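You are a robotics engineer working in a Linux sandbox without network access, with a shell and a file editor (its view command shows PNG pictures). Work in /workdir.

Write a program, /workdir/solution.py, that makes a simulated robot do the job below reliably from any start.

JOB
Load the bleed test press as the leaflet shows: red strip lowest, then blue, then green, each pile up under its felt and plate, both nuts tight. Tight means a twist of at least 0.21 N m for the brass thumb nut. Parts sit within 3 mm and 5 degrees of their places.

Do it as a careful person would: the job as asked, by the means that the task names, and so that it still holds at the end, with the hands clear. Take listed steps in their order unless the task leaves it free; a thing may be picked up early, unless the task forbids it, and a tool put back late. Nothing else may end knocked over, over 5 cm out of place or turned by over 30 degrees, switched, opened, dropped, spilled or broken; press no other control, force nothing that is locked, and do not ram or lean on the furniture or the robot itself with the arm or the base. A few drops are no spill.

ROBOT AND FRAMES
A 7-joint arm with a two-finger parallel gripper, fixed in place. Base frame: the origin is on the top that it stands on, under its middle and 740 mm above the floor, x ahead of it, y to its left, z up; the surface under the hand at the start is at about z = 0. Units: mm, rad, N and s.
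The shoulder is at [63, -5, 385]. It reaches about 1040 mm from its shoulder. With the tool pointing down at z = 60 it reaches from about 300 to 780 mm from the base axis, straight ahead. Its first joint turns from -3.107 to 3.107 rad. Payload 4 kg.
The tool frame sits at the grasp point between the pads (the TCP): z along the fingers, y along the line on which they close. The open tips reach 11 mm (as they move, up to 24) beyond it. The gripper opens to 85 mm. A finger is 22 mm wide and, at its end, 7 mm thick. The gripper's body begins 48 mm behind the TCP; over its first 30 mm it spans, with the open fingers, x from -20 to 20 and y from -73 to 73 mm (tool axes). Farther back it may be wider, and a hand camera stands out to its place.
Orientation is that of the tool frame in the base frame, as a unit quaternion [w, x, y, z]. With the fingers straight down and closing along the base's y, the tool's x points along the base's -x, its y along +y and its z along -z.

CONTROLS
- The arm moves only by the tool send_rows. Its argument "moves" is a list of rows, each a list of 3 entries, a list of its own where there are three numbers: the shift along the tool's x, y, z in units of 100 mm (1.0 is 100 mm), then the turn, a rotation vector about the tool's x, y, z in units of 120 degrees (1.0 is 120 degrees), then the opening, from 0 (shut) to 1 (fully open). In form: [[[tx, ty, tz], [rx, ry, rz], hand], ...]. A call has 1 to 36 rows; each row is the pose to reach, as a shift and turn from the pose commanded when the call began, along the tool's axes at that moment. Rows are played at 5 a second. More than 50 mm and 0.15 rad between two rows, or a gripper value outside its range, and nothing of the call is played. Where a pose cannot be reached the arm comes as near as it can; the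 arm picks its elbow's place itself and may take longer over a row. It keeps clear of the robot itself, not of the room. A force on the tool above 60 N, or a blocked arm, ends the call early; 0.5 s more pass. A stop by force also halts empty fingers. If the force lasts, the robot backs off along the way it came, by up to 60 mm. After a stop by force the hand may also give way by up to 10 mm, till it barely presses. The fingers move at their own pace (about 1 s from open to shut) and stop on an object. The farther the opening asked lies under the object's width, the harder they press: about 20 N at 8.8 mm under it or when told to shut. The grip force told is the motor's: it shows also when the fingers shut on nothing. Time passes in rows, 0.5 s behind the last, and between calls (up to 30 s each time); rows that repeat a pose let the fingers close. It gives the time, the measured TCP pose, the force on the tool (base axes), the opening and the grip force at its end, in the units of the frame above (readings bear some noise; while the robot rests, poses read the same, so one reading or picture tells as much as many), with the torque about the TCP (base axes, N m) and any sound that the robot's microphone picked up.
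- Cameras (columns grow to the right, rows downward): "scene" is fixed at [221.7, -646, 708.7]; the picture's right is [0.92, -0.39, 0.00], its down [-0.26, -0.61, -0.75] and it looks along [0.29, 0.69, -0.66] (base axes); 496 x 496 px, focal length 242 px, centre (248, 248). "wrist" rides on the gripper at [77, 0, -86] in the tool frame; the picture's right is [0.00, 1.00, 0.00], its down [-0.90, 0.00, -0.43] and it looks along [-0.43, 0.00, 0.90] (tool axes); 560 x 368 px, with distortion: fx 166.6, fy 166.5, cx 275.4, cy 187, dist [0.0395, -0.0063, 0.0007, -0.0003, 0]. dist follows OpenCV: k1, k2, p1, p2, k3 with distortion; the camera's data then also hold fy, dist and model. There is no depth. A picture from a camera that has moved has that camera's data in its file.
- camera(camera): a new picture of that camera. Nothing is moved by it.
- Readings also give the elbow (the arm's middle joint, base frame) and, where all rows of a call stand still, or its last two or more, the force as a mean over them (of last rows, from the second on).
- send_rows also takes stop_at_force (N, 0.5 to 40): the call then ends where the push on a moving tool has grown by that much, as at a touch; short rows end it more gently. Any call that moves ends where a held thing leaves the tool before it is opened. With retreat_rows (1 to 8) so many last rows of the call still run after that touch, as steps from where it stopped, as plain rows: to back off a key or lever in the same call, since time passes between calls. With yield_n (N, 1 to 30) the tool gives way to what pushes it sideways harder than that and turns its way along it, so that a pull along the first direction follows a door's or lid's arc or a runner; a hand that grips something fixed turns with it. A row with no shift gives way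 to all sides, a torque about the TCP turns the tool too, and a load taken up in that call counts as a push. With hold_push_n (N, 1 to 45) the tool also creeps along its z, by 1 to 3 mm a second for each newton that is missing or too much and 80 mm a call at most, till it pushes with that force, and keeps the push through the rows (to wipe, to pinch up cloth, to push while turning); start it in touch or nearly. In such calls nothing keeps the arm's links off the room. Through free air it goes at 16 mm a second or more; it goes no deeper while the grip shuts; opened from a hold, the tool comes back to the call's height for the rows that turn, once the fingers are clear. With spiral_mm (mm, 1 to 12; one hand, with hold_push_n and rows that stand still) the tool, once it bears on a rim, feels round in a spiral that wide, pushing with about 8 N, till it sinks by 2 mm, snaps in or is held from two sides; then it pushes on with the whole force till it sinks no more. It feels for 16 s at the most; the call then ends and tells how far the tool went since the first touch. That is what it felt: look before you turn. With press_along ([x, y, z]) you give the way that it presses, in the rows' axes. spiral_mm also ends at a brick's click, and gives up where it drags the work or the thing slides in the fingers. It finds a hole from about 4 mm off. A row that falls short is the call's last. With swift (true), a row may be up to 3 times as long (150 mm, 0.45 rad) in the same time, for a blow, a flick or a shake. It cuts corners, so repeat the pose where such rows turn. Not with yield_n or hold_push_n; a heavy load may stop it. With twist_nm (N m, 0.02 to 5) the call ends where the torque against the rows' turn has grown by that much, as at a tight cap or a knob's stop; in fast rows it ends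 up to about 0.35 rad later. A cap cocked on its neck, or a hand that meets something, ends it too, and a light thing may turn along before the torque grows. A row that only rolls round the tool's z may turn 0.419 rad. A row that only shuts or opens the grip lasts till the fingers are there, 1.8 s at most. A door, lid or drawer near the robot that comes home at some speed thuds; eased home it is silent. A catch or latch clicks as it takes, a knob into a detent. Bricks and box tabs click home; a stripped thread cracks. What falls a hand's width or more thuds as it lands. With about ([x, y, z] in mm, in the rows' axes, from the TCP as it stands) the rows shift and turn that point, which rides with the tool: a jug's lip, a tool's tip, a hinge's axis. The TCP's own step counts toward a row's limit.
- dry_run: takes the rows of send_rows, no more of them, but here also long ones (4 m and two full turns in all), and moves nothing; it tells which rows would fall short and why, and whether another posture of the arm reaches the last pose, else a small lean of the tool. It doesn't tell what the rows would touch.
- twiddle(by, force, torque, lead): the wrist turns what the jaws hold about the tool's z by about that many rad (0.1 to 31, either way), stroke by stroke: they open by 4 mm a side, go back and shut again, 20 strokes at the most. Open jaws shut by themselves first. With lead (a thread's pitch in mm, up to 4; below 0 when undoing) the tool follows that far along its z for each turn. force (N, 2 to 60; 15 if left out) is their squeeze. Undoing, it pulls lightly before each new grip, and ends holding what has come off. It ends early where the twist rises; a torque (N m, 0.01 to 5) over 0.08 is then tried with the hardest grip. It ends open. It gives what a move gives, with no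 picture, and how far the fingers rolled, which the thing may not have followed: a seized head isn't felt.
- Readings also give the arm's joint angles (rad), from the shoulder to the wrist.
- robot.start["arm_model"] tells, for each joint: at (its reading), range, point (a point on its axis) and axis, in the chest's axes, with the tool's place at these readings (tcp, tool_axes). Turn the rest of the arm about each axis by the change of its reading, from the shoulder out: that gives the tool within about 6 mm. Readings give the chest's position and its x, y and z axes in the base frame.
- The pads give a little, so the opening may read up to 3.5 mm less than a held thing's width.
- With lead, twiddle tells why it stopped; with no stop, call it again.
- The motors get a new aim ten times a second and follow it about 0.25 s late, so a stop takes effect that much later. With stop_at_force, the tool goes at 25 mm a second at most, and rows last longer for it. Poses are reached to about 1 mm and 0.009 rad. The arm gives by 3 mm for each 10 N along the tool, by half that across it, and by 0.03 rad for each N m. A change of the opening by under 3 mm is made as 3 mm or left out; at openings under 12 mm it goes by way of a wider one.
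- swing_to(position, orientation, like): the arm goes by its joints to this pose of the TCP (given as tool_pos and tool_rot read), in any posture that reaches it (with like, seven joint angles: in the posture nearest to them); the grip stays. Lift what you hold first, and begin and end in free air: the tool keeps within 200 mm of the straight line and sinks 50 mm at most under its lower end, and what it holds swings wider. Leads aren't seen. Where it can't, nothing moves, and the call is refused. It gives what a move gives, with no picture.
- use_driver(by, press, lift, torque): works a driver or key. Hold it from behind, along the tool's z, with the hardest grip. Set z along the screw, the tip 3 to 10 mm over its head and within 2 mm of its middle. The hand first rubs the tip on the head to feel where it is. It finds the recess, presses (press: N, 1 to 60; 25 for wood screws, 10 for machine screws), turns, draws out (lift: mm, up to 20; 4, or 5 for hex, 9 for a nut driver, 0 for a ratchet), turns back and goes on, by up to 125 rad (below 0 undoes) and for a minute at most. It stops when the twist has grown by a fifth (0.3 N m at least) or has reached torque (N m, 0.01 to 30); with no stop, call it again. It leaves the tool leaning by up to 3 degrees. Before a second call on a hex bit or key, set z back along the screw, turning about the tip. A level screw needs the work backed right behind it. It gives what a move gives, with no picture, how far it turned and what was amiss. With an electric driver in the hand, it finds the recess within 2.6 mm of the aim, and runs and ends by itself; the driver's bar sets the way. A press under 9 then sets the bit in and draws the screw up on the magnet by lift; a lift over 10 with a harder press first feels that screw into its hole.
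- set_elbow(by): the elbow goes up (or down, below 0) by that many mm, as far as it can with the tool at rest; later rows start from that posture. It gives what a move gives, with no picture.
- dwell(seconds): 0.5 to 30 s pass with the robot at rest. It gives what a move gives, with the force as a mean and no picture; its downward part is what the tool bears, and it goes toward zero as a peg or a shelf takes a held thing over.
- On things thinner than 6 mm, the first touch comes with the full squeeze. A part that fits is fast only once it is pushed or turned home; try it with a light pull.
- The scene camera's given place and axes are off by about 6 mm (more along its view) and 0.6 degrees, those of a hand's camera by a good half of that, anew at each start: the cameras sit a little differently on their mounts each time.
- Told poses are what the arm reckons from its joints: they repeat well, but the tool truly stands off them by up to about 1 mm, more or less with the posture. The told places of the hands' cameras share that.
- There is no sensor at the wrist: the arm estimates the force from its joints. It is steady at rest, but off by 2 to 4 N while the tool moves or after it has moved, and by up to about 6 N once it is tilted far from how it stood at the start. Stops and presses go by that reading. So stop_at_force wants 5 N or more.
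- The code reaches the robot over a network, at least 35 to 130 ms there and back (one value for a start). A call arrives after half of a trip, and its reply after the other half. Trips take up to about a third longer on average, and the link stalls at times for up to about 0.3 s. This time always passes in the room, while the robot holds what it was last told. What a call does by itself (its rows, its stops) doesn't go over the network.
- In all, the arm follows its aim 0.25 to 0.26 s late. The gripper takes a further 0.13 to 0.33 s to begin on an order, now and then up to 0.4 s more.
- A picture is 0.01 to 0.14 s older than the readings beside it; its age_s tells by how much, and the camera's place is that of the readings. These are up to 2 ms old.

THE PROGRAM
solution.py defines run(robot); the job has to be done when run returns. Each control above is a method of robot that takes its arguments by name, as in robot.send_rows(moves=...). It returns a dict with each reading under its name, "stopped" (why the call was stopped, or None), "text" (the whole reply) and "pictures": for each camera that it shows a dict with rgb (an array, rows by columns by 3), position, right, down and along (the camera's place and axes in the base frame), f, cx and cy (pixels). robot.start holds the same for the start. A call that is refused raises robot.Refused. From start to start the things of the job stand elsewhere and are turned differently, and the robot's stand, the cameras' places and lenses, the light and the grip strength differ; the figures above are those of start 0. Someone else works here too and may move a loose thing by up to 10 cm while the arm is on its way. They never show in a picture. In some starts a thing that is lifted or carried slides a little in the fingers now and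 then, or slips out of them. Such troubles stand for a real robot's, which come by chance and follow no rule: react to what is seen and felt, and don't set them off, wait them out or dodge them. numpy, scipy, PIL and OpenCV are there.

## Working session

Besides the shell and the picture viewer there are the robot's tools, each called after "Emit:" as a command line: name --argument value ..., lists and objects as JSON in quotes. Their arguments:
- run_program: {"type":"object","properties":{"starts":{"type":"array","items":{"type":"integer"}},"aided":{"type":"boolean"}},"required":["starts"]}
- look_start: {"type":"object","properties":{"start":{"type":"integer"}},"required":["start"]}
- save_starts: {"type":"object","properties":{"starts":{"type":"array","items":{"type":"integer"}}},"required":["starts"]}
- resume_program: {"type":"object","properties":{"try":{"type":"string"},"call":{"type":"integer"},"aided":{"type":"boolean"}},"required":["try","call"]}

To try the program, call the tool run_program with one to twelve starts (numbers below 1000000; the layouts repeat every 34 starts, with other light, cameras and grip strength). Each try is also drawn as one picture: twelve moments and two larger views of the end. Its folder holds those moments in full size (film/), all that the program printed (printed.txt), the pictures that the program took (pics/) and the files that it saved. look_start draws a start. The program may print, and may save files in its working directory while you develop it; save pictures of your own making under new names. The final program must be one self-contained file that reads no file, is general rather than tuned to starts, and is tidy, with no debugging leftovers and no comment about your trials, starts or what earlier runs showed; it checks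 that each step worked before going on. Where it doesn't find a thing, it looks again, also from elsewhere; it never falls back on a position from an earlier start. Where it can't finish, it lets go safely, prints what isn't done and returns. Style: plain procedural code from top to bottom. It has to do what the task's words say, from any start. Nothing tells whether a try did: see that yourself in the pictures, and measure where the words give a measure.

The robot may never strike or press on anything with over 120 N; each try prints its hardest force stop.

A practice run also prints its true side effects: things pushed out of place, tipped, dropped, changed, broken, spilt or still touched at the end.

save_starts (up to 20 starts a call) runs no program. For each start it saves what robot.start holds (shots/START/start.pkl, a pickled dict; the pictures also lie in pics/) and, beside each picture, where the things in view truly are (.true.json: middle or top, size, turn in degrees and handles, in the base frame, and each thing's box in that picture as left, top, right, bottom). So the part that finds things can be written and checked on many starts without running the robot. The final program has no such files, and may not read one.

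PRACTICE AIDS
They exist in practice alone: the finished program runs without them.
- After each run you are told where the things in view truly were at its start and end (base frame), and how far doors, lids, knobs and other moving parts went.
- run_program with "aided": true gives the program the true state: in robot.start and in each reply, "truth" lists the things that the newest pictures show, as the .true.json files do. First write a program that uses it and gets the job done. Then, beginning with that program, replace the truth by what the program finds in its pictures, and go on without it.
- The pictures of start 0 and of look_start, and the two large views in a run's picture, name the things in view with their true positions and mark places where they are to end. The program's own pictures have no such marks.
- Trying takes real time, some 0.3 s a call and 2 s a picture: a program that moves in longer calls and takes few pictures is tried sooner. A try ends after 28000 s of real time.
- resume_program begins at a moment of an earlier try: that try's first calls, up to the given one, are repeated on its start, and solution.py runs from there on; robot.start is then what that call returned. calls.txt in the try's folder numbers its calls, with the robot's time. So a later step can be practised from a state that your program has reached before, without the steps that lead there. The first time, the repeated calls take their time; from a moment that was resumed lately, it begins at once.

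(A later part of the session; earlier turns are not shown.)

Emit:
run_program --starts '[400,401,402,403,404,405,406,407,408,409,410,411]'

```text
start 400: the program ran to its end; ended at 1190 s after 640 calls; force stops 0; side effects: none; picture: runs/050_start400/film.png
truly, at the start (base frame, mm): red carpet strip middle [586.0, 189.0, 23.0], turned 1.0 degrees; white felt pad middle [711.0, 113.0, 19.0], turned 1.0 degrees; clear press plate middle [208.0, 101.0, 20.0], turned -5.0 degrees; blue carpet strip middle [586.0, 267.0, 23.0], turned 1.0 degrees; white felt pad middle [710.0, 191.0, 19.0], turned 1.0 degrees; clear press plate middle [215.0, 191.0, 20.0], turned -5.0 degrees; green carpet strip middle [587.0, 111.0, 23.0], turned 1.0 degrees; white felt pad middle [710.0, 269.0, 19.0], turned 1.0 degrees; clear press plate middle [223.0, 280.0, 20.0], turned -5.0 degrees; blue pressure bar middle [400.0, 294.0, 13.0], turned -8.0 degrees; brass thumb nut middle [399.0, -24.0, 8.0], turned -152.0 degrees; brass thumb nut middle [749.0, -26.0, 8.0], turned 151.0 degrees; bleed test press middle [430.0, 200.0, 55.0], turned 0.0 degrees; specimen board middle [648.0, 190.0, 9.0], turned 1.0 degrees; plate board middle [215.0, 191.0, 9.0], turned -5.0 degrees
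truly, at the end (base frame, mm): red carpet strip middle [429.0, 200.0, 23.0], turned 0.0 degrees; clear press plate middle [429.0, 201.0, 75.0], turned 0.0 degrees; blue carpet strip middle [430.0, 200.0, 43.0], turned 0.0 degrees; clear press plate middle [430.0, 200.0, 55.0], turned 0.0 degrees; green carpet strip middle [430.0, 200.0, 63.0], turned 0.0 degrees; clear press plate middle [430.0, 199.0, 35.0], turned 0.0 degrees; blue pressure bar middle [429.0, 200.0, 90.0], turned 0.0 degrees; brass thumb nut middle [372.0, 200.0, 95.0], turned 120.0 degrees; brass thumb nut middle [488.0, 200.0, 96.0], turned 94.0 degrees; bleed test press middle [430.0, 200.0, 55.0], turned 0.0 degrees; plate board middle [215.0, 191.0, 9.0], turned -5.0 degrees; leaflet middle [434.0, 469.0, 133.0], turned -3.0 degrees; specimen board middle [648.0, 190.0, 9.0], turned 1.0 degrees
The press is loaded and both nuts are tight.

start 401: the program ran to its end; ended at 1509 s after 734 calls; force stops 0; side effects: none; picture: runs/050_start401/film.png
truly, at the start (base frame, mm): red carpet strip middle [600.0, 268.0, 23.0], turned -12.0 degrees; white felt pad middle [706.0, 166.0, 19.0], turned -12.0 degrees; clear press plate middle [199.0, 181.0, 20.0], turned 21.0 degrees; blue carpet strip middle [616.0, 344.0, 23.0], turned -12.0 degrees; white felt pad middle [722.0, 243.0, 19.0], turned -12.0 degrees; clear press plate middle [166.0, 265.0, 20.0], turned 21.0 degrees; green carpet strip middle [585.0, 191.0, 23.0], turned -12.0 degrees; white felt pad middle [738.0, 319.0, 19.0], turned -12.0 degrees; clear press plate middle [133.0, 349.0, 20.0], turned 21.0 degrees; blue pressure bar middle [392.0, 386.0, 13.0], turned 11.0 degrees; brass thumb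 nut middle [436.0, 24.0, 8.0], turned 0.0 degrees; brass thumb nut middle [356.0, 146.0, 8.0], turned -132.0 degrees; plate board middle [166.0, 265.0, 9.0], turned 21.0 degrees; leaflet middle [436.0, 549.0, 133.0], turned 3.0 degrees; bleed test press middle [380.0, 250.0, 55.0], turned 0.0 degrees
truly, at the end (base frame, mm): clear press plate middle [380.0, 250.0, 75.0], turned 0.0 degrees; blue carpet strip middle [379.0, 250.0, 43.0], turned 1.0 degrees; clear press plate middle [379.0, 250.0, 55.0], turned 0.0 degrees; clear press plate middle [379.0, 250.0, 35.0], turned 1.0 degrees; blue pressure bar middle [381.0, 251.0, 91.0], turned 0.0 degrees; brass thumb nut middle [438.0, 250.0, 95.0], turned -62.0 degrees; brass thumb nut middle [322.0, 250.0, 96.0], turned 148.0 degrees; bleed test press middle [380.0, 250.0, 55.0], turned 0.0 degrees; plate board middle [166.0, 265.0, 9.0], turned 21.0 degrees; leaflet middle [436.0, 549.0, 133.0], turned 3.0 degrees; specimen board middle [661.0, 255.0, 9.0], turned -12.0 degrees
The press is loaded and both nuts are tight.

start 402: the program ran to its end; ended at 1121 s after 598 calls; force stops 0; side effects: none; picture: runs/050_start402/film.png
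truly, at the start (base frame, mm): red carpet strip middle [366.0, 28.0, 23.0], turned -135.0 degrees; white felt pad middle [223.0, -3.0, 19.0], turned -135.0 degrees; clear press plate middle [615.0, 404.0, 20.0], turned -144.0 degrees; blue carpet strip middle [421.0, -27.0, 23.0], turned -135.0 degrees; white felt pad middle [278.0, -59.0, 19.0], turned -135.0 degrees; clear press plate middle [668.0, 332.0, 20.0], turned -144.0 degrees; green carpet strip middle [311.0, 84.0, 23.0], turned -135.0 degrees; white felt pad middle [333.0, -114.0, 19.0], turned -135.0 degrees; clear press plate middle [721.0, 259.0, 20.0], turned -144.0 degrees; blue pressure bar middle [331.0, 390.0, 13.0], turned 54.0 degrees; brass thumb nut middle [271.0, 174.0, 8.0], turned -83.0 degrees; brass thumb nut middle [212.0, 134.0, 8.0], turned 125.0 degrees; leaflet middle [646.0, -39.0, 133.0], turned -134.0 degrees; bleed test press middle [474.0, 191.0, 55.0], turned -135.0 degrees; specimen board middle [322.0, -15.0, 9.0], turned -135.0 degrees
truly, at the end (base frame, mm): red carpet strip middle [474.0, 191.0, 23.0], turned -135.0 degrees; clear press plate middle [474.0, 191.0, 35.0], turned -135.0 degrees; blue carpet strip middle [473.0, 192.0, 43.0], turned -135.0 degrees; white felt pad middle [473.0, 191.0, 51.0], turned -135.0 degrees; clear press plate middle [474.0, 191.0, 55.0], turned -135.0 degrees; green carpet strip middle [473.0, 191.0, 63.0], turned -135.0 degrees; clear press plate middle [473.0, 191.0, 75.0], turned -135.0 degrees; blue pressure bar middle [473.0, 192.0, 91.0], turned 45.0 degrees; brass thumb nut middle [515.0, 232.0, 96.0], turned -127.0 degrees; brass thumb nut middle [433.0, 150.0, 95.0], turned 79.0 degrees; bleed test press middle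 [474.0, 191.0, 55.0], turned -135.0 degrees; specimen board middle [322.0, -15.0, 9.0], turned -135.0 degrees; leaflet middle [646.0, -39.0, 133.0], turned -134.0 degrees; plate board middle [668.0, 332.0, 9.0], turned -144.0 degrees
The press is loaded and both nuts are tight.

start 403: the program ran to its end; ended at 1085 s after 621 calls; force stops 0; side effects: none; picture: runs/050_start403/film.png
truly, at the start (base frame, mm): red carpet strip middle [602.0, 242.0, 23.0], turned 1.0 degrees; white felt pad middle [728.0, 166.0, 19.0], turned 1.0 degrees; clear press plate middle [206.0, 164.0, 20.0], turned -12.0 degrees; blue carpet strip middle [601.0, 320.0, 23.0], turned 1.0 degrees; white felt pad middle [726.0, 244.0, 19.0], turned 1.0 degrees; clear press plate middle [224.0, 252.0, 20.0], turned -12.0 degrees; green carpet strip middle [604.0, 164.0, 23.0], turned 1.0 degrees; white felt pad middle [725.0, 322.0, 19.0], turned 1.0 degrees; clear press plate middle [243.0, 340.0, 20.0], turned -12.0 degrees; blue pressure bar middle [450.0, 307.0, 13.0], turned 14.0 degrees; brass thumb nut middle [323.0, -31.0, 8.0], turned 33.0 degrees; brass thumb nut middle [553.0, 31.0, 8.0], turned -62.0 degrees; leaflet middle [489.0, 513.0, 133.0], turned -2.0 degrees; plate board middle [224.0, 252.0, 9.0], turned -12.0 degrees; bleed test press middle [430.0, 200.0, 55.0], turned 0.0 degrees
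truly, at the end (base frame, mm): clear press plate middle [429.0, 200.0, 75.0], turned 0.0 degrees; blue carpet strip middle [429.0, 200.0, 43.0], turned 0.0 degrees; white felt pad middle [428.0, 200.0, 51.0], turned 0.0 degrees; clear press plate middle [429.0, 200.0, 35.0], turned 0.0 degrees; green carpet strip middle [429.0, 199.0, 63.0], turned 0.0 degrees; clear press plate middle [429.0, 200.0, 55.0], turned 0.0 degrees; blue pressure bar middle [429.0, 199.0, 91.0], turned 0.0 degrees; brass thumb nut middle [372.0, 200.0, 95.0], turned -31.0 degrees; brass thumb nut middle [488.0, 200.0, 95.0], turned -130.0 degrees; bleed test press middle [430.0, 200.0, 55.0], turned 0.0 degrees; plate board middle [224.0, 252.0, 9.0], turned -12.0 degrees; leaflet middle [489.0, 513.0, 133.0], turned -2.0 degrees; specimen board middle [664.0, 243.0, 9.0], turned 1.0 degrees
The press is loaded and both nuts are tight.

start 404: the program ran to its end; ended at 1242 s after 714 calls; force stops 0; side effects: none; picture: runs/050_start404/film.png
truly, at the start (base frame, mm): red carpet strip middle [634.0, 286.0, 23.0], turned -19.0 degrees; white felt pad middle [726.0, 172.0, 19.0], turned -19.0 degrees; clear press plate middle [265.0, 111.0, 20.0], turned 2.0 degrees; blue carpet strip middle [659.0, 360.0, 23.0], turned -19.0 degrees; white felt pad middle [751.0, 246.0, 19.0], turned -19.0 degrees; clear press plate middle [262.0, 201.0, 20.0], turned 2.0 degrees; green carpet strip middle [608.0, 212.0, 23.0], turned -19.0 degrees; white felt pad middle [776.0, 320.0, 19.0], turned -19.0 degrees; clear press plate middle [259.0, 291.0, 20.0], turned 2.0 degrees; blue pressure bar middle [429.0, 387.0, 13.0], turned -26.0 degrees; brass thumb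 nut middle [462.0, 169.0, 8.0], turned -90.0 degrees; brass thumb nut middle [429.0, 99.0, 8.0], turned 61.0 degrees; bleed test press middle [430.0, 250.0, 55.0], turned 0.0 degrees; specimen board middle [692.0, 266.0, 9.0], turned -19.0 degrees; plate board middle [262.0, 201.0, 9.0], turned 2.0 degrees; leaflet middle [361.0, 567.0, 133.0], turned -1.0 degrees
truly, at the end (base frame, mm): red carpet strip middle [431.0, 250.0, 23.0], turned 0.0 degrees; clear press plate middle [430.0, 250.0, 75.0], turned 0.0 degrees; blue carpet strip middle [431.0, 250.0, 43.0], turned 0.0 degrees; clear press plate middle [429.0, 250.0, 35.0], turned 0.0 degrees; green carpet strip middle [431.0, 251.0, 63.0], turned 0.0 degrees; clear press plate middle [430.0, 251.0, 55.0], turned 0.0 degrees; blue pressure bar middle [431.0, 250.0, 91.0], turned 0.0 degrees; brass thumb nut middle [372.0, 250.0, 95.0], turned -41.0 degrees; brass thumb nut middle [488.0, 250.0, 95.0], turned -1.0 degrees; bleed test press middle [430.0, 250.0, 55.0], turned 0.0 degrees; plate board middle [262.0, 201.0, 9.0], turned 2.0 degrees; leaflet middle [361.0, 567.0, 133.0], turned -1.0 degrees; specimen board middle [692.0, 266.0, 9.0], turned -19.0 degrees
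The press is loaded and both nuts are tight.

start 405: the program ran to its end; ended at 1243 s after 684 calls; force stops 0; side effects: none; picture: runs/050_start405/film.png
truly, at the start (base frame, mm): red carpet strip middle [634.0, 262.0, 23.0], turned -12.0 degrees; white felt pad middle [739.0, 160.0, 19.0], turned -12.0 degrees; clear press plate middle [197.0, 63.0, 20.0], turned -1.0 degrees; blue carpet strip middle [650.0, 338.0, 23.0], turned -12.0 degrees; white felt pad middle [755.0, 237.0, 19.0], turned -12.0 degrees; clear press plate middle [197.0, 153.0, 20.0], turned -1.0 degrees; green carpet strip middle [618.0, 186.0, 23.0], turned -12.0 degrees; white felt pad middle [771.0, 313.0, 19.0], turned -12.0 degrees; clear press plate middle [198.0, 243.0, 20.0], turned -1.0 degrees; blue pressure bar middle [465.0, 320.0, 13.0], turned 159.0 degrees; brass thumb nut middle [493.0, 32.0, 8.0], turned -113.0 degrees; brass thumb nut middle [371.0, 2.0, 8.0], turned -153.0 degrees; bleed test press middle [430.0, 200.0, 55.0], turned 0.0 degrees; plate board middle [197.0, 153.0, 9.0], turned -1.0 degrees; leaflet middle [507.0, 496.0, 133.0], turned -1.0 degrees; specimen board middle [694.0, 249.0, 9.0], turned -12.0 degrees
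truly, at the end (base frame, mm): red carpet strip middle [430.0, 200.0, 23.0], turned 0.0 degrees; clear press plate middle [429.0, 199.0, 75.0], turned 0.0 degrees; clear press plate middle [430.0, 200.0, 55.0], turned 0.0 degrees; clear press plate middle [429.0, 200.0, 35.0], turned 0.0 degrees; blue pressure bar middle [429.0, 201.0, 90.0], turned -180.0 degrees; brass thumb nut middle [372.0, 200.0, 95.0], turned 150.0 degrees; brass thumb nut middle [488.0, 200.0, 95.0], turned 117.0 degrees; bleed test press middle [430.0, 200.0, 55.0], turned 0.0 degrees; plate board middle [197.0, 153.0, 9.0], turned -1.0 degrees; leaflet middle [507.0, 496.0, 133.0], turned -1.0 degrees; specimen board middle [694.0, 249.0, 9.0], turned -12.0 degrees
The press is loaded and both nuts are tight.

start 406: the program ran to its end; ended at 1626 s after 865 calls; force stops 0; side effects: none; picture: runs/050_start406/film.png
truly, at the start (base frame, mm): red carpet strip middle [638.0, 199.0, 23.0], turned 25.0 degrees; white felt pad middle [783.0, 180.0, 19.0], turned 25.0 degrees; clear press plate middle [199.0, 123.0, 20.0], turned -4.0 degrees; blue carpet strip middle [605.0, 270.0, 23.0], turned 25.0 degrees; white felt pad middle [750.0, 251.0, 19.0], turned 25.0 degrees; clear press plate middle [206.0, 213.0, 20.0], turned -4.0 degrees; green carpet strip middle [670.0, 128.0, 23.0], turned 25.0 degrees; white felt pad middle [718.0, 322.0, 19.0], turned 25.0 degrees; clear press plate middle [213.0, 303.0, 20.0], turned -4.0 degrees; blue pressure bar middle [387.0, 364.0, 13.0], turned -29.0 degrees; brass thumb nut middle [336.0, 119.0, 8.0], turned -62.0 degrees; brass thumb nut middle [411.0, 73.0, 8.0], turned -85.0 degrees; leaflet middle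 [382.0, 540.0, 133.0], turned -1.0 degrees; bleed test press middle [430.0, 250.0, 55.0], turned 0.0 degrees; plate board middle [206.0, 213.0, 9.0], turned -4.0 degrees
truly, at the end (base frame, mm): red carpet strip middle [429.0, 249.0, 23.0], turned 0.0 degrees; white felt pad middle [430.0, 250.0, 31.0], turned 0.0 degrees; clear press plate middle [430.0, 250.0, 75.0], turned 0.0 degrees; blue carpet strip middle [431.0, 250.0, 43.0], turned 1.0 degrees; clear press plate middle [429.0, 250.0, 55.0], turned 0.0 degrees; green carpet strip middle [430.0, 249.0, 63.0], turned 0.0 degrees; clear press plate middle [429.0, 249.0, 35.0], turned -180.0 degrees; blue pressure bar middle [429.0, 250.0, 90.0], turned 0.0 degrees; brass thumb nut middle [488.0, 250.0, 95.0], turned -156.0 degrees; brass thumb nut middle [372.0, 250.0, 95.0], turned -166.0 degrees; bleed test press middle [430.0, 250.0, 55.0], turned 0.0 degrees; plate board middle [206.0, 213.0, 9.0], turned -4.0 degrees; leaflet middle [382.0, 540.0, 133.0], turned -1.0 degrees; specimen board middle [694.0, 225.0, 9.0], turned 25.0 degrees
The press is loaded and both nuts are tight.

start 407: the program ran to its end; ended at 1203 s after 656 calls; force stops 0; side effects: none; picture: runs/050_start407/film.png
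truly, at the start (base frame, mm): red carpet strip middle [631.0, 204.0, 23.0], turned -19.0 degrees; white felt pad middle [723.0, 90.0, 19.0], turned -19.0 degrees; clear press plate middle [250.0, 131.0, 20.0], turned 2.0 degrees; blue carpet strip middle [656.0, 278.0, 23.0], turned -19.0 degrees; white felt pad middle [748.0, 164.0, 19.0], turned -19.0 degrees; clear press plate middle [246.0, 221.0, 20.0], turned 2.0 degrees; green carpet strip middle [606.0, 130.0, 23.0], turned -19.0 degrees; white felt pad middle [773.0, 238.0, 19.0], turned -19.0 degrees; clear press plate middle [242.0, 311.0, 20.0], turned 2.0 degrees; blue pressure bar middle [512.0, 384.0, 13.0], turned -165.0 degrees; brass thumb nut middle [403.0, 68.0, 8.0], turned -73.0 degrees; brass thumb nut middle [420.0, 149.0, 8.0], turned -42.0 degrees; bleed test press middle [430.0, 250.0, 55.0], turned 0.0 degrees; specimen board middle [689.0, 184.0, 9.0], turned -19.0 degrees; plate board middle [246.0, 221.0, 9.0], turned 2.0 degrees; leaflet middle [459.0, 548.0, 133.0], turned 3.0 degrees
truly, at the end (base frame, mm): red carpet strip middle [430.0, 250.0, 23.0], turned 0.0 degrees; clear press plate middle [430.0, 250.0, 75.0], turned 1.0 degrees; blue carpet strip middle [430.0, 249.0, 43.0], turned 0.0 degrees; clear press plate middle [429.0, 250.0, 35.0], turned 1.0 degrees; green carpet strip middle [430.0, 249.0, 63.0], turned 1.0 degrees; white felt pad middle [429.0, 249.0, 71.0], turned 0.0 degrees; clear press plate middle [429.0, 249.0, 55.0], turned 1.0 degrees; blue pressure bar middle [430.0, 250.0, 91.0], turned -180.0 degrees; brass thumb nut middle [372.0, 249.0, 96.0], turned -129.0 degrees; brass thumb nut middle [488.0, 250.0, 95.0], turned -163.0 degrees; bleed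 test press middle [430.0, 249.0, 55.0], turned 0.0 degrees; plate board middle [246.0, 221.0, 9.0], turned 2.0 degrees; leaflet middle [459.0, 548.0, 133.0], turned 3.0 degrees; specimen board middle [689.0, 184.0, 9.0], turned -19.0 degrees
The press is loaded and both nuts are tight.

start 408: the program ran to its end; ended at 1227 s after 664 calls; force stops 0; side effects: none; picture: runs/050_start408/film.png
truly, at the start (base frame, mm): red carpet strip middle [624.0, 146.0, 23.0], turned -11.0 degrees; white felt pad middle [731.0, 46.0, 19.0], turned -11.0 degrees; clear press plate middle [220.0, 160.0, 20.0], turned 21.0 degrees; blue carpet strip middle [639.0, 223.0, 23.0], turned -11.0 degrees; white felt pad middle [746.0, 123.0, 19.0], turned -11.0 degrees; clear press plate middle [188.0, 244.0, 20.0], turned 21.0 degrees; green carpet strip middle [610.0, 70.0, 23.0], turned -11.0 degrees; white felt pad middle [761.0, 200.0, 19.0], turned -11.0 degrees; clear press plate middle [156.0, 328.0, 20.0], turned 21.0 degrees; blue pressure bar middle [398.0, 330.0, 13.0], turned -9.0 degrees; brass thumb nut middle [350.0, 113.0, 8.0], turned 126.0 degrees; brass thumb nut middle [351.0, -50.0, 8.0], turned 64.0 degrees; strip holder middle [628.0, -360.0, 33.0], turned -90.0 degrees; strip holder middle [686.0, -360.0, 33.0], turned -90.0 degrees; specimen board middle [685.0, 135.0, 9.0], turned -11.0 degrees; strip holder middle [744.0, -360.0, 33.0], turned -90.0 degrees
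truly, at the end (base frame, mm): clear press plate middle [430.0, 199.0, 75.0], turned 0.0 degrees; blue carpet strip middle [430.0, 199.0, 43.0], turned 0.0 degrees; clear press plate middle [430.0, 199.0, 55.0], turned 0.0 degrees; green carpet strip middle [429.0, 200.0, 63.0], turned -1.0 degrees; clear press plate middle [430.0, 199.0, 35.0], turned 0.0 degrees; blue pressure bar middle [430.0, 199.0, 91.0], turned 0.0 degrees; brass thumb nut middle [372.0, 200.0, 96.0], turned 44.0 degrees; brass thumb nut middle [488.0, 199.0, 95.0], turned -4.0 degrees; bleed test press middle [430.0, 200.0, 55.0], turned 0.0 degrees; plate board middle [188.0, 244.0, 9.0], turned 21.0 degrees; leaflet middle [473.0, 505.0, 133.0], turned 3.0 degrees; specimen board middle [685.0, 135.0, 9.0], turned -11.0 degrees
The press is loaded and both nuts are tight.

start 409: the program ran to its end; ended at 1165 s after 620 calls; force stops 0; side effects: none; picture: runs/050_start409/film.png
truly, at the start (base frame, mm): red carpet strip middle [555.0, 307.0, 23.0], turned -6.0 degrees; white felt pad middle [670.0, 217.0, 19.0], turned -6.0 degrees; clear press plate middle [169.0, 204.0, 20.0], turned 0.0 degrees; blue carpet strip middle [563.0, 385.0, 23.0], turned -6.0 degrees; white felt pad middle [678.0, 294.0, 19.0], turned -6.0 degrees; clear press plate middle [168.0, 294.0, 20.0], turned 0.0 degrees; green carpet strip middle [547.0, 230.0, 23.0], turned -6.0 degrees; white felt pad middle [686.0, 372.0, 19.0], turned -6.0 degrees; clear press plate middle [168.0, 384.0, 20.0], turned 0.0 degrees; blue pressure bar middle [342.0, 367.0, 13.0], turned -17.0 degrees; brass thumb nut middle [483.0, -11.0, 8.0], turned -37.0 degrees; brass thumb nut middle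 [288.0, 101.0, 8.0], turned -80.0 degrees; plate board middle [168.0, 294.0, 9.0], turned 0.0 degrees; leaflet middle [411.0, 548.0, 133.0], turned -3.0 degrees; bleed test press middle [380.0, 250.0, 55.0], turned 0.0 degrees
truly, at the end (base frame, mm): red carpet strip middle [380.0, 249.0, 23.0], turned 0.0 degrees; clear press plate middle [380.0, 250.0, 75.0], turned 0.0 degrees; blue carpet strip middle [382.0, 250.0, 43.0], turned 0.0 degrees; white felt pad middle [380.0, 250.0, 51.0], turned 1.0 degrees; clear press plate middle [380.0, 250.0, 35.0], turned 0.0 degrees; green carpet strip middle [380.0, 248.0, 63.0], turned 0.0 degrees; clear press plate middle [379.0, 249.0, 55.0], turned 0.0 degrees; blue pressure bar middle [380.0, 250.0, 91.0], turned 0.0 degrees; brass thumb nut middle [438.0, 249.0, 95.0], turned -107.0 degrees; brass thumb nut middle [322.0, 249.0, 95.0], turned -178.0 degrees; bleed test press middle [380.0, 249.0, 55.0], turned 0.0 degrees; plate board middle [168.0, 294.0, 9.0], turned 0.0 degrees; leaflet middle [411.0, 548.0, 133.0], turned -3.0 degrees; specimen board middle [616.0, 301.0, 9.0], turned -6.0 degrees
The press is loaded and both nuts are tight.

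start 410: the program ran to its end; ended at 1194 s after 658 calls; force stops 0; side effects: none; picture: runs/050_start410/film.png
truly, at the start (base frame, mm): red carpet strip middle [631.0, 215.0, 23.0], turned -25.0 degrees; white felt pad middle [711.0, 93.0, 19.0], turned -25.0 degrees; clear press plate middle [176.0, 155.0, 20.0], turned -3.0 degrees; blue carpet strip middle [663.0, 286.0, 23.0], turned -25.0 degrees; white felt pad middle [743.0, 163.0, 19.0], turned -25.0 degrees; clear press plate middle [181.0, 245.0, 20.0], turned -3.0 degrees; green carpet strip middle [598.0, 144.0, 23.0], turned -25.0 degrees; white felt pad middle [776.0, 234.0, 19.0], turned -25.0 degrees; clear press plate middle [186.0, 335.0, 20.0], turned -3.0 degrees; blue pressure bar middle [423.0, 386.0, 13.0], turned 169.0 degrees; brass thumb nut middle [301.0, 238.0, 8.0], turned 87.0 degrees; brass thumb nut middle [346.0, 127.0, 8.0], turned 167.0 degrees; leaflet middle [347.0, 555.0, 133.0], turned 5.0 degrees; plate board middle [181.0, 245.0, 9.0], turned -3.0 degrees; bleed test press middle [430.0, 250.0, 55.0], turned 0.0 degrees
truly, at the end (base frame, mm): red carpet strip middle [429.0, 250.0, 23.0], turned 0.0 degrees; clear press plate middle [431.0, 250.0, 75.0], turned 0.0 degrees; blue carpet strip middle [431.0, 250.0, 43.0], turned 0.0 degrees; white felt pad middle [430.0, 250.0, 51.0], turned 0.0 degrees; clear press plate middle [430.0, 251.0, 55.0], turned 0.0 degrees; green carpet strip middle [430.0, 250.0, 63.0], turned 1.0 degrees; clear press plate middle [429.0, 250.0, 35.0], turned 0.0 degrees; blue pressure bar middle [430.0, 251.0, 91.0], turned -180.0 degrees; brass thumb nut middle [372.0, 250.0, 96.0], turned 57.0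 degrees; brass thumb nut middle [488.0, 250.0, 95.0], turned 52.0 degrees; bleed test press middle [430.0, 250.0, 55.0], turned 0.0 degrees; plate board middle [181.0, 245.0, 9.0], turned -3.0 degrees; leaflet middle [347.0, 555.0, 133.0], turned 5.0 degrees; specimen board middle [687.0, 189.0, 9.0], turned -25.0 degrees
The press is loaded and both nuts are tight.

start 411: the program ran to its end; ended at 1142 s after 625 calls; force stops 0; side effects: none; picture: runs/050_start411/film.png
truly, at the start (base frame, mm): red carpet strip middle [626.0, 109.0, 23.0], turned 3.0 degrees; white felt pad middle [754.0, 37.0, 19.0], turned 3.0 degrees; clear press plate middle [201.0, 20.0, 20.0], turned 5.0 degrees; blue carpet strip middle [622.0, 187.0, 23.0], turned 3.0 degrees; white felt pad middle [750.0, 115.0, 19.0], turned 3.0 degrees; clear press plate middle [194.0, 110.0, 20.0], turned 5.0 degrees; green carpet strip middle [630.0, 31.0, 23.0], turned 3.0 degrees; white felt pad middle [746.0, 193.0, 19.0], turned 3.0 degrees; clear press plate middle [187.0, 200.0, 20.0], turned 5.0 degrees; blue pressure bar middle [425.0, 273.0, 13.0], turned -147.0 degrees; brass thumb nut middle [323.0, 14.0, 8.0], turned -2.0 degrees; brass thumb nut middle [393.0, 56.0, 8.0], turned 7.0 degrees; bleed test press middle [430.0, 150.0, 55.0], turned 0.0 degrees; specimen board middle [688.0, 112.0, 9.0], turned 3.0 degrees; plate board middle [194.0, 110.0, 9.0], turned 5.0 degrees; leaflet middle [443.0, 455.0, 133.0], turned -1.0 degrees
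truly, at the end (base frame, mm): red carpet strip middle [429.0, 150.0, 23.0], turned 0.0 degrees; white felt pad middle [430.0, 151.0, 31.0], turned 1.0 degrees; clear press plate middle [429.0, 150.0, 75.0], turned 0.0 degrees; blue carpet strip middle [429.0, 150.0, 43.0], turned 0.0 degrees; clear press plate middle [430.0, 150.0, 55.0], turned 0.0 degrees; green carpet strip middle [430.0, 150.0, 63.0], turned 0.0 degrees; clear press plate middle [430.0, 150.0, 35.0], turned 0.0 degrees; blue pressure bar middle [429.0, 150.0, 91.0], turned -179.0 degrees; brass thumb nut middle [372.0, 150.0, 95.0], turned -67.0 degrees; brass thumb nut middle [488.0, 150.0, 95.0], turned 2.0 degrees; bleed test press middle [430.0, 150.0, 55.0], turned 0.0 degrees; plate board middle [194.0, 110.0, 9.0], turned 5.0 degrees; leaflet middle [443.0, 455.0, 133.0], turned -1.0 degrees; specimen board middle [688.0, 112.0, 9.0], turned 3.0 degrees
The press is loaded and both nuts are tight.
```

```bash
cd /workdir; ls runs/050_start401 | head; head -30 runs/050_start401/calls.txt; wc -l runs/050_start*/calls.txt; cat drops.py
```

```text
calls.txt
film
film.png
pics
printed.txt
solution.py
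1 1.2 s send_rows
2 2.5 s send_rows
3 10.8 s swing_to
4 10.9 s camera
5 15.9 s swing_to
6 16.0 s camera
7 21.1 s swing_to
8 21.2 s camera
9 26.2 s swing_to
10 26.2 s camera
11 29.6 s swing_to
12 29.6 s camera
13 34.7 s swing_to
14 34.8 s camera
15 39.9 s swing_to
16 39.9 s camera
17 45.1 s swing_to
18 45.2 s camera
19 49.8 s send_rows
20 57.0 s swing_to
21 57.1 s camera
22 60.2 s swing_to
23 60.3 s camera
24 64.0 s swing_to
25 64.1 s camera
26 86.1 s send_rows
27 90.4 s swing_to
28 90.5 s camera
29 92.4 s swing_to
30 93.8 s send_rows
   640 runs/050_start400/calls.txt
   734 runs/050_start401/calls.txt
   598 runs/050_start402/calls.txt
   621 runs/050_start403/calls.txt
   714 runs/050_start404/calls.txt
   684 runs/050_start405/calls.txt
   865 runs/050_start406/calls.txt
   656 runs/050_start407/calls.txt
   664 runs/050_start408/calls.txt
   620 runs/050_start409/calls.txt
   658 runs/050_start410/calls.txt
   625 runs/050_start411/calls.txt
  8079 total
# drops.py RUN [starts]: what followed each injected drop
import sys,glob,re
run=int(sys.argv[1]); S=list(map(int,sys.argv[2:])) or sorted(int(d.split('start')[1]) for d in glob.glob(f'runs/{run:03d}_*'))
for s in S:
    out=[];cur=None
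    for l in open(f'runs/{run:03d}_start{s}/log.txt'):
        w=l[6:].split()
        if not w: continue
        if w[0]=='DROP' or w[0]=='FOUND' and cur is None:
            if cur: out.append(cur)
            cur=['%d t%s %s'%(s,l[:4].strip(),' '.join(w[1:]).split('(')[0] if w[0]=='DROP' else 'real '+w[1])]
        if cur is None: continue
        if w[0]=='FOUND':
            m=re.search(r'\((\S+) (\S+) (\S+) y\S+ t(\S+)\)(?: err\[(\S+) (\S+) z(\S+) y(\S+)\] tilt (\d+))?',l); g=m.groups()
            bad=g[4] is None or max(abs(float(x)) for x in g[4:8])>4
            cur.append('WRONG' if bad else 'z%.0ft%.0f/%s'%(float(g[2]),float(g[3]),g[8]))
        if w[0]=='DRAGGED': cur.append('drag')
        if w[0]=='PICK' and 'False' in w and cur[-1]!='drag': cur.append('nopick')
        if w[0]=='PUT' and 'False' in w and len(cur)>1: cur.append('noput')
        if w[0]=='ASKEW': cur.append('askew')
        if w[0]=='TOP': cur.append('TOP')
        if w[0]=='PUT' and 'True' in w: cur.append('OK'); out.append(cur); cur=None
    if cur: out.append(cur)
    for c in out: print(' '.join(c[:11]+['..']*(len(c)>12)+c[11:][-1:]))
```

View /workdir/runs/050_start401/film.png

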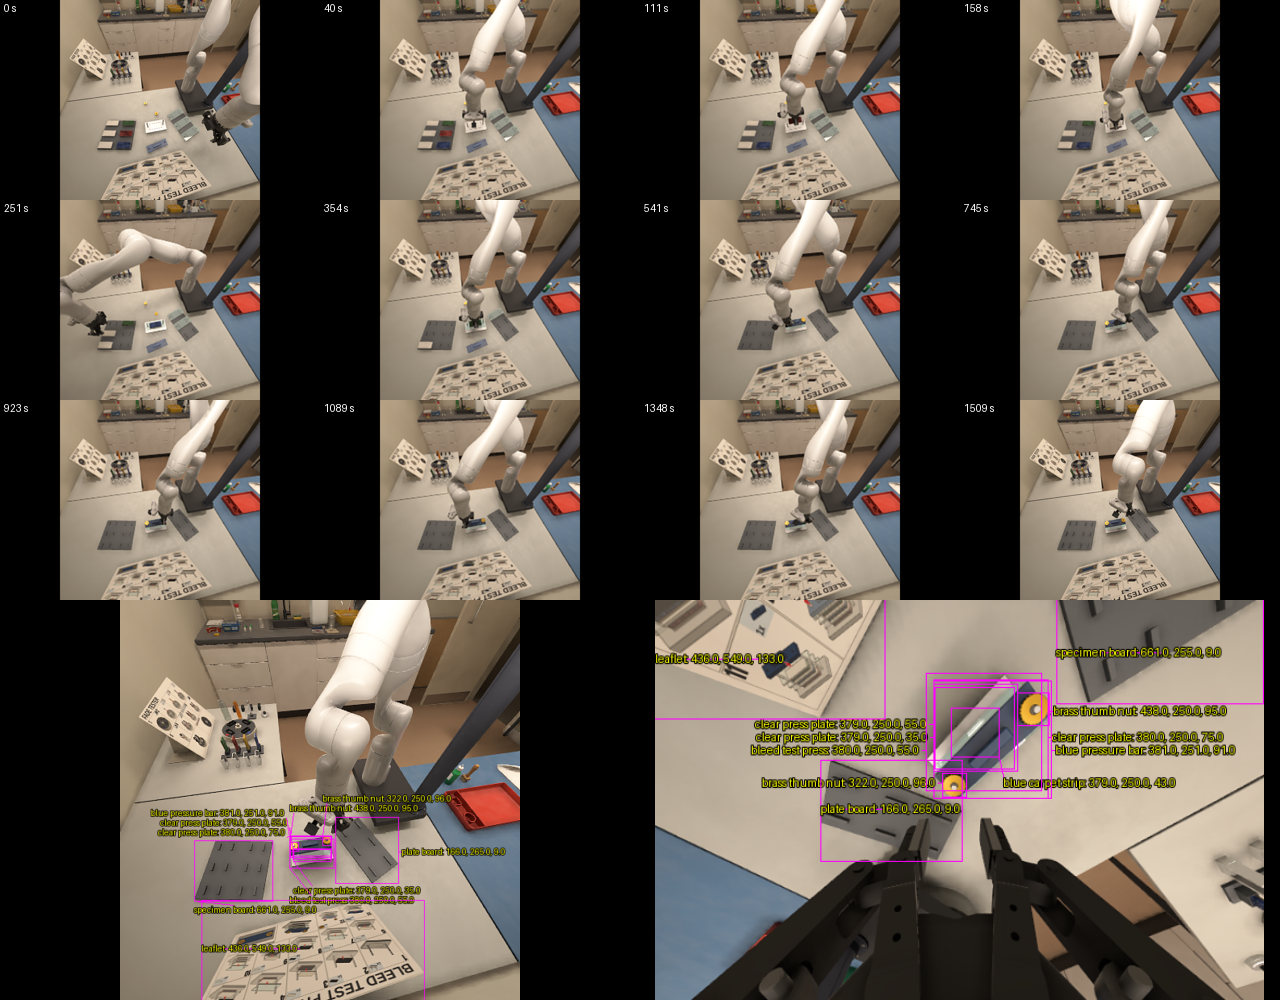

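View /workdir/runs/050_start406/film.png

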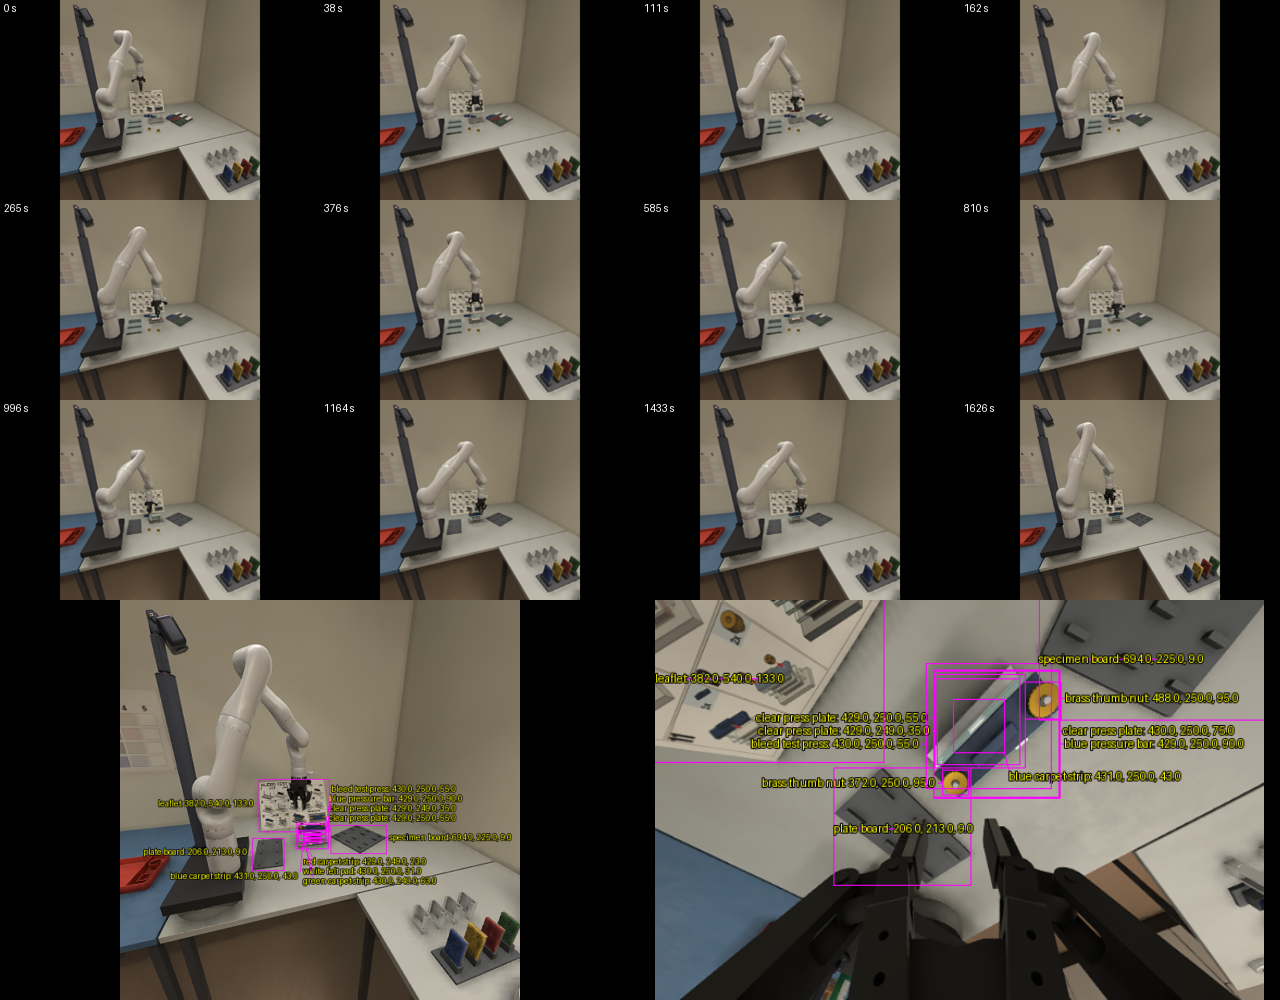

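```bash
cd /workdir && cat > calls.py <<'E'
# calls.py RUN: phases of final-build runs, from calls.txt
import sys,glob
run=int(sys.argv[1])
for d in sorted(glob.glob(f'runs/{run:03d}_start*')):
    L=[l.split() for l in open(d+'/calls.txt')]
    names=[w[3] for w in L]; ts=[float(w[1]) for w in L]
    tw=[i for i,n in enumerate(names) if n=='twiddle']
    cams=[i for i,n in enumerate(names) if n=='camera']
    # bursts of (swing, camera) x4
    s=''.join({'swing_to':'w','camera':'c','send_rows':'r','twiddle':'t'}.get(n,'?') for n in names)
    import re
    b=[(m.start()+1,round(ts[m.start()]),m.group().count('c')) for m in re.finditer(r'(w+c){3,}',s)]
    print(d[-3:], 'cams',len(cams),'twiddles',len(tw),'first tw %.0f'%ts[tw[0]] if tw else '', 'end',ts[-1],'bursts',b[2:])
E
python3 calls.py 50; ls runs/050_start401/pics | head -5; ls runs/050_start401/pics | wc -l; cat runs/050_start401/printed.txt
```

```text
400 cams 67 twiddles 18 first tw 888 end 1190.3 bursts [(102, 200, 4)]
401 cams 71 twiddles 38 first tw 862 end 1508.5 bursts []
402 cams 64 twiddles 12 first tw 913 end 1121.4 bursts []
403 cams 63 twiddles 14 first tw 852 end 1084.7 bursts []
404 cams 85 twiddles 12 first tw 1037 end 1242.0 bursts [(199, 338, 8), (404, 636, 8)]
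405 cams 81 twiddles 13 first tw 1018 end 1243.2 bursts [(214, 370, 4), (325, 539, 8)]
406 cams 124 twiddles 13 first tw 1409 end 1625.9 bursts [(95, 189, 8), (151, 302, 4), (168, 366, 8), (200, 456, 8), (282, 611, 8), (517, 952, 8)]
407 cams 74 twiddles 19 first tw 911 end 1202.6 bursts [(310, 480, 8)]
408 cams 65 twiddles 20 first tw 878 end 1227.2 bursts []
409 cams 63 twiddles 15 first tw 906 end 1164.7 bursts []
410 cams 73 twiddles 14 first tw 952 end 1194.0 bursts [(208, 350, 8)]
411 cams 63 twiddles 16 first tw 882 end 1141.5 bursts []
000_scene.json
000_scene.png
000_wrist.json
000_wrist.png
005_wrist.json
146
The press is loaded and both nuts are tight.
```

```bash
cd /workdir && python3 - <<'E'
for st in (401,408,400,403):
    L=[l.split() for l in open(f'runs/050_start{st}/calls.txt')]
    out=[]
    for a,b in zip(L,L[1:]):
        if float(b[1])<840: continue
        if b[3]=='twiddle': out.append('%.1f'%(float(b[1])-float(a[1])))
        if b[3]=='swing_to': out.append('|')
    print(st,' '.join(out))
E
grep -h "TW\|NUT " runs/046_start12[5-7]/log.txt | cut -c1-200 | head -70
```

```text
401 | 6.2 6.1 6.5 | 6.7 6.1 6.4 | 7.3 13.0 | 6.7 7.0 13.6 | 7.3 7.3 7.0 | 11.5 | 7.3 11.6 | 11.2 | 7.6 7.6 13.8 | 6.1 7.6 14.9 | 15.1 14.8 8.2 | 13.9 15.1 11.9 | 7.3 14.9 14.5 | 7.6 14.9 14.8 | 11.6 | 12.1
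408 | 6.1 6.1 6.1 | 6.4 6.4 6.4 | 16.8 | 14.3 | 7.7 7.3 13.6 | 6.7 13.2 13.5 | 11.3 | 15.8 15.1 14.2 | 11.7 | 12.8
400 | 6.1 6.1 6.0 | 6.0 6.0 6.1 | 15.0 | 7.3 14.9 11.4 | 13.4 | 13.6 13.6 7.2 | 13.2 | 7.3 13.9 12.6
403 | 6.1 6.1 6.0 | 6.1 6.1 6.3 | 15.3 | 15.4 15.0 11.5 | 12.1 | 11.8 | 12.1 | 11.5
1751.1   TW : 0.995 strokes: 1  th 12
1761.5   TW : 0.995 strokes: 1  th 11
1772.1   TW : 0.995 strokes: 1  th 12
1774.9 NUT 58.0 0.26 False q [ 0.4  0.8 -0.1  1.8  0.1  0.6  0.2] ([(96.0, 96.0)], [0.0])
1790.5   TW : 0.995 strokes: 1  th 12
1801.2   TW : 0.995 strokes: 1  th 12
1812.1   TW : 0.995 strokes: 1  th 11
1814.7 NUT -58.0 0.26 False q [ 0.5  0.7 -0.   2.1  0.1  0.4  0.1] ([(96.0, 122.0)], [0.0])
1842.1   TW : 0.785 strokes: 2 sto ASKED th -12
1843.9 NUT 58.0 0.26 True q [ 0.4  0.8 -0.   1.8  0.   0.6  0.3] ([(96.0, 58.0)], [0.0])
1867.7   TW : 0.611 strokes: 2 sto ASKED th -31
1868.9 NUT -58.0 0.26 True q [ 0.6  0.6 -0.   2.1  0.   0.4  0.2] ([(96.0, 76.0)], [0.0])
1889.1   TW : 0.035 strokes: 2 sto ASKED th -35
1890.0 NUT 58.0 0.33 True q [ 0.4  0.8 -0.   1.8  0.   0.6  0.4] ([(96.0, 51.0)], [0.0])
1911.5   TW : 0.297 strokes: 2 sto ASKED th -20
1913.0 NUT -58.0 0.33 True q [ 0.6  0.6 -0.   2.1  0.   0.4  0.2] ([(95.0, 65.0)], [0.0])
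1933.0   TW : 0.035 strokes: 2 sto ASKED th -34
1934.2 NUT 58.0 0.26 True q [ 0.4  0.8 -0.   1.8  0.   0.6  0.3] ([(96.0, 51.0)], [0.0])
1950.2   TW : 0.995 strokes: 1  th 11
1969.5   TW : 0.035 strokes: 2 sto ASKED th -39
1970.5 NUT -58.0 0.26 True q [ 0.5  0.7 -0.   2.1  0.1  0.4  0.1] ([(95.0, 56.0)], [0.0])
1309.0   TW : 0.995 strokes: 1  th 12
1320.0   TW : 0.995 strokes: 1  th 12
1330.6   TW : 0.995 strokes: 1  th 12
1333.1 NUT 58.0 0.26 False q [ 0.3  0.8 -0.3  1.8  0.3  0.6  0.9] ([(96.0, 141.0)], [45.0])
1347.8   TW : 0.995 strokes: 1  th 12
1358.2   TW : 0.995 strokes: 1  th 12
1369.4   TW : 0.995 strokes: 1  th 12
1372.0 NUT -58.0 0.26 False q [ 0.2  0.7 -0.2  2.1  0.4  0.4  0.9] ([(96.0, 129.0)], [45.0])
1394.8   TW : 0.611 strokes: 2 sto ASKED th -39
1395.8 NUT 58.0 0.26 True q [ 0.4  0.8 -0.   1.8  0.   0.6  1.1] ([(96.0, 99.0)], [45.0])
1418.7   TW : 0.698 strokes: 2 sto ASKED th -32
1419.9 NUT -58.0 0.26 True q [ 0.3  0.6 -0.   2.1  0.   0.4  1.2] ([(96.0, 92.0)], [45.0])
1440.9   TW : 0.175 strokes: 2 sto ASKED th -32
1442.0 NUT 58.0 0.33 True q [ 0.5  0.8  0.   1.8 -0.   0.6  1.1] ([(96.0, 95.0)], [45.0])
1464.2   TW : 0.279 strokes: 2 sto ASKED th -18
1465.8 NUT -58.0 0.33 True q [ 0.3  0.6 -0.   2.1  0.1  0.4  1.2] ([(95.0, 79.0)], [45.0])
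1486.0   TW : 0.192 strokes: 2 sto ASKED th -32
1487.2 NUT 58.0 0.26 True q [ 0.4  0.8 -0.   1.8  0.   0.6  1.1] ([(96.0, 95.0)], [45.0])
1503.8   TW : 0.995 strokes: 1  th 12
1515.6   TW : 0.995 strokes: 1  th 12
1531.7   TW : 0.017 strokes: 2 sto ASKED th -43
1532.9 NUT -58.0 0.26 True q [ 0.2  0.7 -0.2  2.1  0.4  0.4  0.9] ([(95.0, 78.0)], [45.0])
```

```bash
cd /workdir && cat dev.py; cat sv.py; ls -d runs/*start135; ls runs/*start135 | head -40; cat t55.py
```

```text
import sys,time,os,glob,pickle
os.environ['OMP_NUM_THREADS']='1'
exec(''.join(open(f).read() for f in sorted(glob.glob('/workdir/src/[a-y]_*.py'))))
from kin0 import truth
np.set_printoptions(precision=2,suppress=True,linewidth=200)
NM={'red carpet strip':'red strip','blue carpet strip':'blue strip','green carpet strip':'green strip','white felt pad':'felt','clear press plate':'plate','blue pressure bar':'bar','brass thumb nut':'nut','bleed test press':'press'}
PT=lambda t:shift(*t['centre'][:2],t['foot_top_z'][0])@turn(z=np.radians(t['yaw']))
def rundir(run): return glob.glob(f'/workdir/runs/{run:03d}_*' if isinstance(run,int) else f'/workdir/runs/{run[0]:03d}_start{run[1]}')[0]
def loadv(run,n):
    r=pickle.load(open(rundir(run)+f'/v{n:03d}.pkl','rb'))
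    if r['pic']['rgb'].ndim<3: r['pic']['rgb']=cv2.imdecode(r['pic']['rgb'],-1)
    job.tints=([],[]); job.drags=[]
    for k,v in r['job'].items(): setattr(job,k,v)
    job.tool=r['tool']
    if r['opening'] is not None: job.opening=r['opening']
    if np.linalg.norm(job.eye[:3,3])<40: job.eye=EYES.get(rundir(run),shift(76.8,0,-85.8)@turn(y=np.radians(-25.48))@turn(z=np.pi/2))
    v=as_view(r['pic'],r['opening'] is not None); v.raw=r['pic']['rgb'][...,:3]; v.truth=r['truth']; v.by=r['by']; v.t=r['t']; v.n=n
    return v
def crop(v,kind,pose,S=6,marks=True,pad=14,extra=None):
    L,W,H=KINDS[kind].size
    box=np.array([(x*L/2,y*W/2,z) for x in(-1,1) for y in (-1,1) for z in (0,H)])
    px=project(v,carry(pose,box)); lo=np.maximum(px.min(0)-pad,0).astype(int); hi=np.minimum(px.max(0)+pad,v.raw.shape[1::-1]).astype(int)
    im=cv2.resize(np.ascontiguousarray(v.raw[lo[1]:hi[1],lo[0]:hi[0]]),None,fx=S,fy=S,interpolation=cv2.INTER_CUBIC)
    if marks:
        pts=edges_in(v,kind,pose,()).points if extra is None else extra
        for p in project(v,carry(pose,pts)):
            cv2.circle(im,tuple(((p-lo+0.5)*S).astype(int)),1,(255,255,0),-1)
    cv2.putText(im,str(v.n),(2,12),0,0.45,(255,255,255),1)
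    return im
def sheet(ims,out,cols=2):
    h=max(i.shape[0] for i in ims);w=max(i.shape[1] for i in ims)
    rows=-(-len(ims)//cols);M=np.zeros((rows*h,cols*w,3),np.uint8)
    for k,i in enumerate(ims): M[k//cols*h:k//cols*h+i.shape[0],k%cols*w:k%cols*w+i.shape[1]]=i
    cv2.imwrite(out,M[...,::-1])
def tpose(v,kind,near=None):
    T=[t for t in v.truth if NM.get(t['name'])==kind]
    if near is not None: T.sort(key=lambda t:np.linalg.norm(np.array(t['centre'])-near[:3]))
    t=T[0]; return shift(*t['centre'][:2],t['centre'][2]-KINDS[kind].size[2]/2-{'bar':8,'press':46}.get(kind,0))@turn(z=np.radians(t['yaw']))
EYES=pickle.load(open('/workdir/eyes.pkl','rb')) if os.path.exists('/workdir/eyes.pkl') else {}
# sv.py run start n n n : sheet of views
from dev import *
run=(int(sys.argv[1]),int(sys.argv[2]))
ims=[]
for n in map(int,sys.argv[3:]):
    v=loadv(run,n); im=np.ascontiguousarray(v.raw); cv2.putText(im,f'{n} {v.t} {v.by[0]}',(2,12),0,0.45,(255,255,0),1); ims.append(im)
sheet(ims,'pics/a.png',3 if len(ims)>4 else 2)
runs/038_start135
runs/045_start135
runs/038_start135:
calls.txt
film
film.png
log.txt
pics
printed.txt
solution.py
v000.pkl
v001.pkl
v002.pkl
v003.pkl
v004.pkl
v005.pkl
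v006.pkl
v007.pkl
v008.pkl
v009.pkl
v010.pkl
v011.pkl
v012.pkl
v013.pkl
v014.pkl
v015.pkl
v016.pkl
v017.pkl
v018.pkl
v019.pkl

runs/045_start135:
calls.txt
film
film.png
log.txt
pics
printed.txt
solution.py
v000.pkl
v001.pkl
v002.pkl
from dev import *
import dev
run=(45,135)
raws=[loadv(run,n) for n in range(19)]
for v in raws[:11]:
    rgb=v.raw.astype(np.float32); light=rgb.mean(-1); ok=rgb.max(-1)<248
    for sel in (ok&(light>=np.median(light[ok])), ok&(light>=0.8*np.median(light[light>=np.median(light)]))):
        t=np.median(rgb[sel]/light[sel,None],0); print(v.n,sel.mean().round(2),((t[1]-t[0])/3).round(3),((t[2]-t[1])/3).round(3),end=' | ')
    p=[shift(*t['centre'][:2],17)@turn(z=np.radians(t['yaw'])) for t in v.truth if 'plate' in t['name'] and 'clear' in t['name']]
    for q in p:
        pts=carry(q,np.array([(x,y,5) for x in (-40,0,40) for y in (-15,0,15)]))
        if in_sight(v,pts).all(): print(np.median(sample(v.raw,project(v,pts)[None])[0],0),end=' ')
    print()
print([(t['name'],t['centre'],t['yaw']) for t in raws[1].truth])
```

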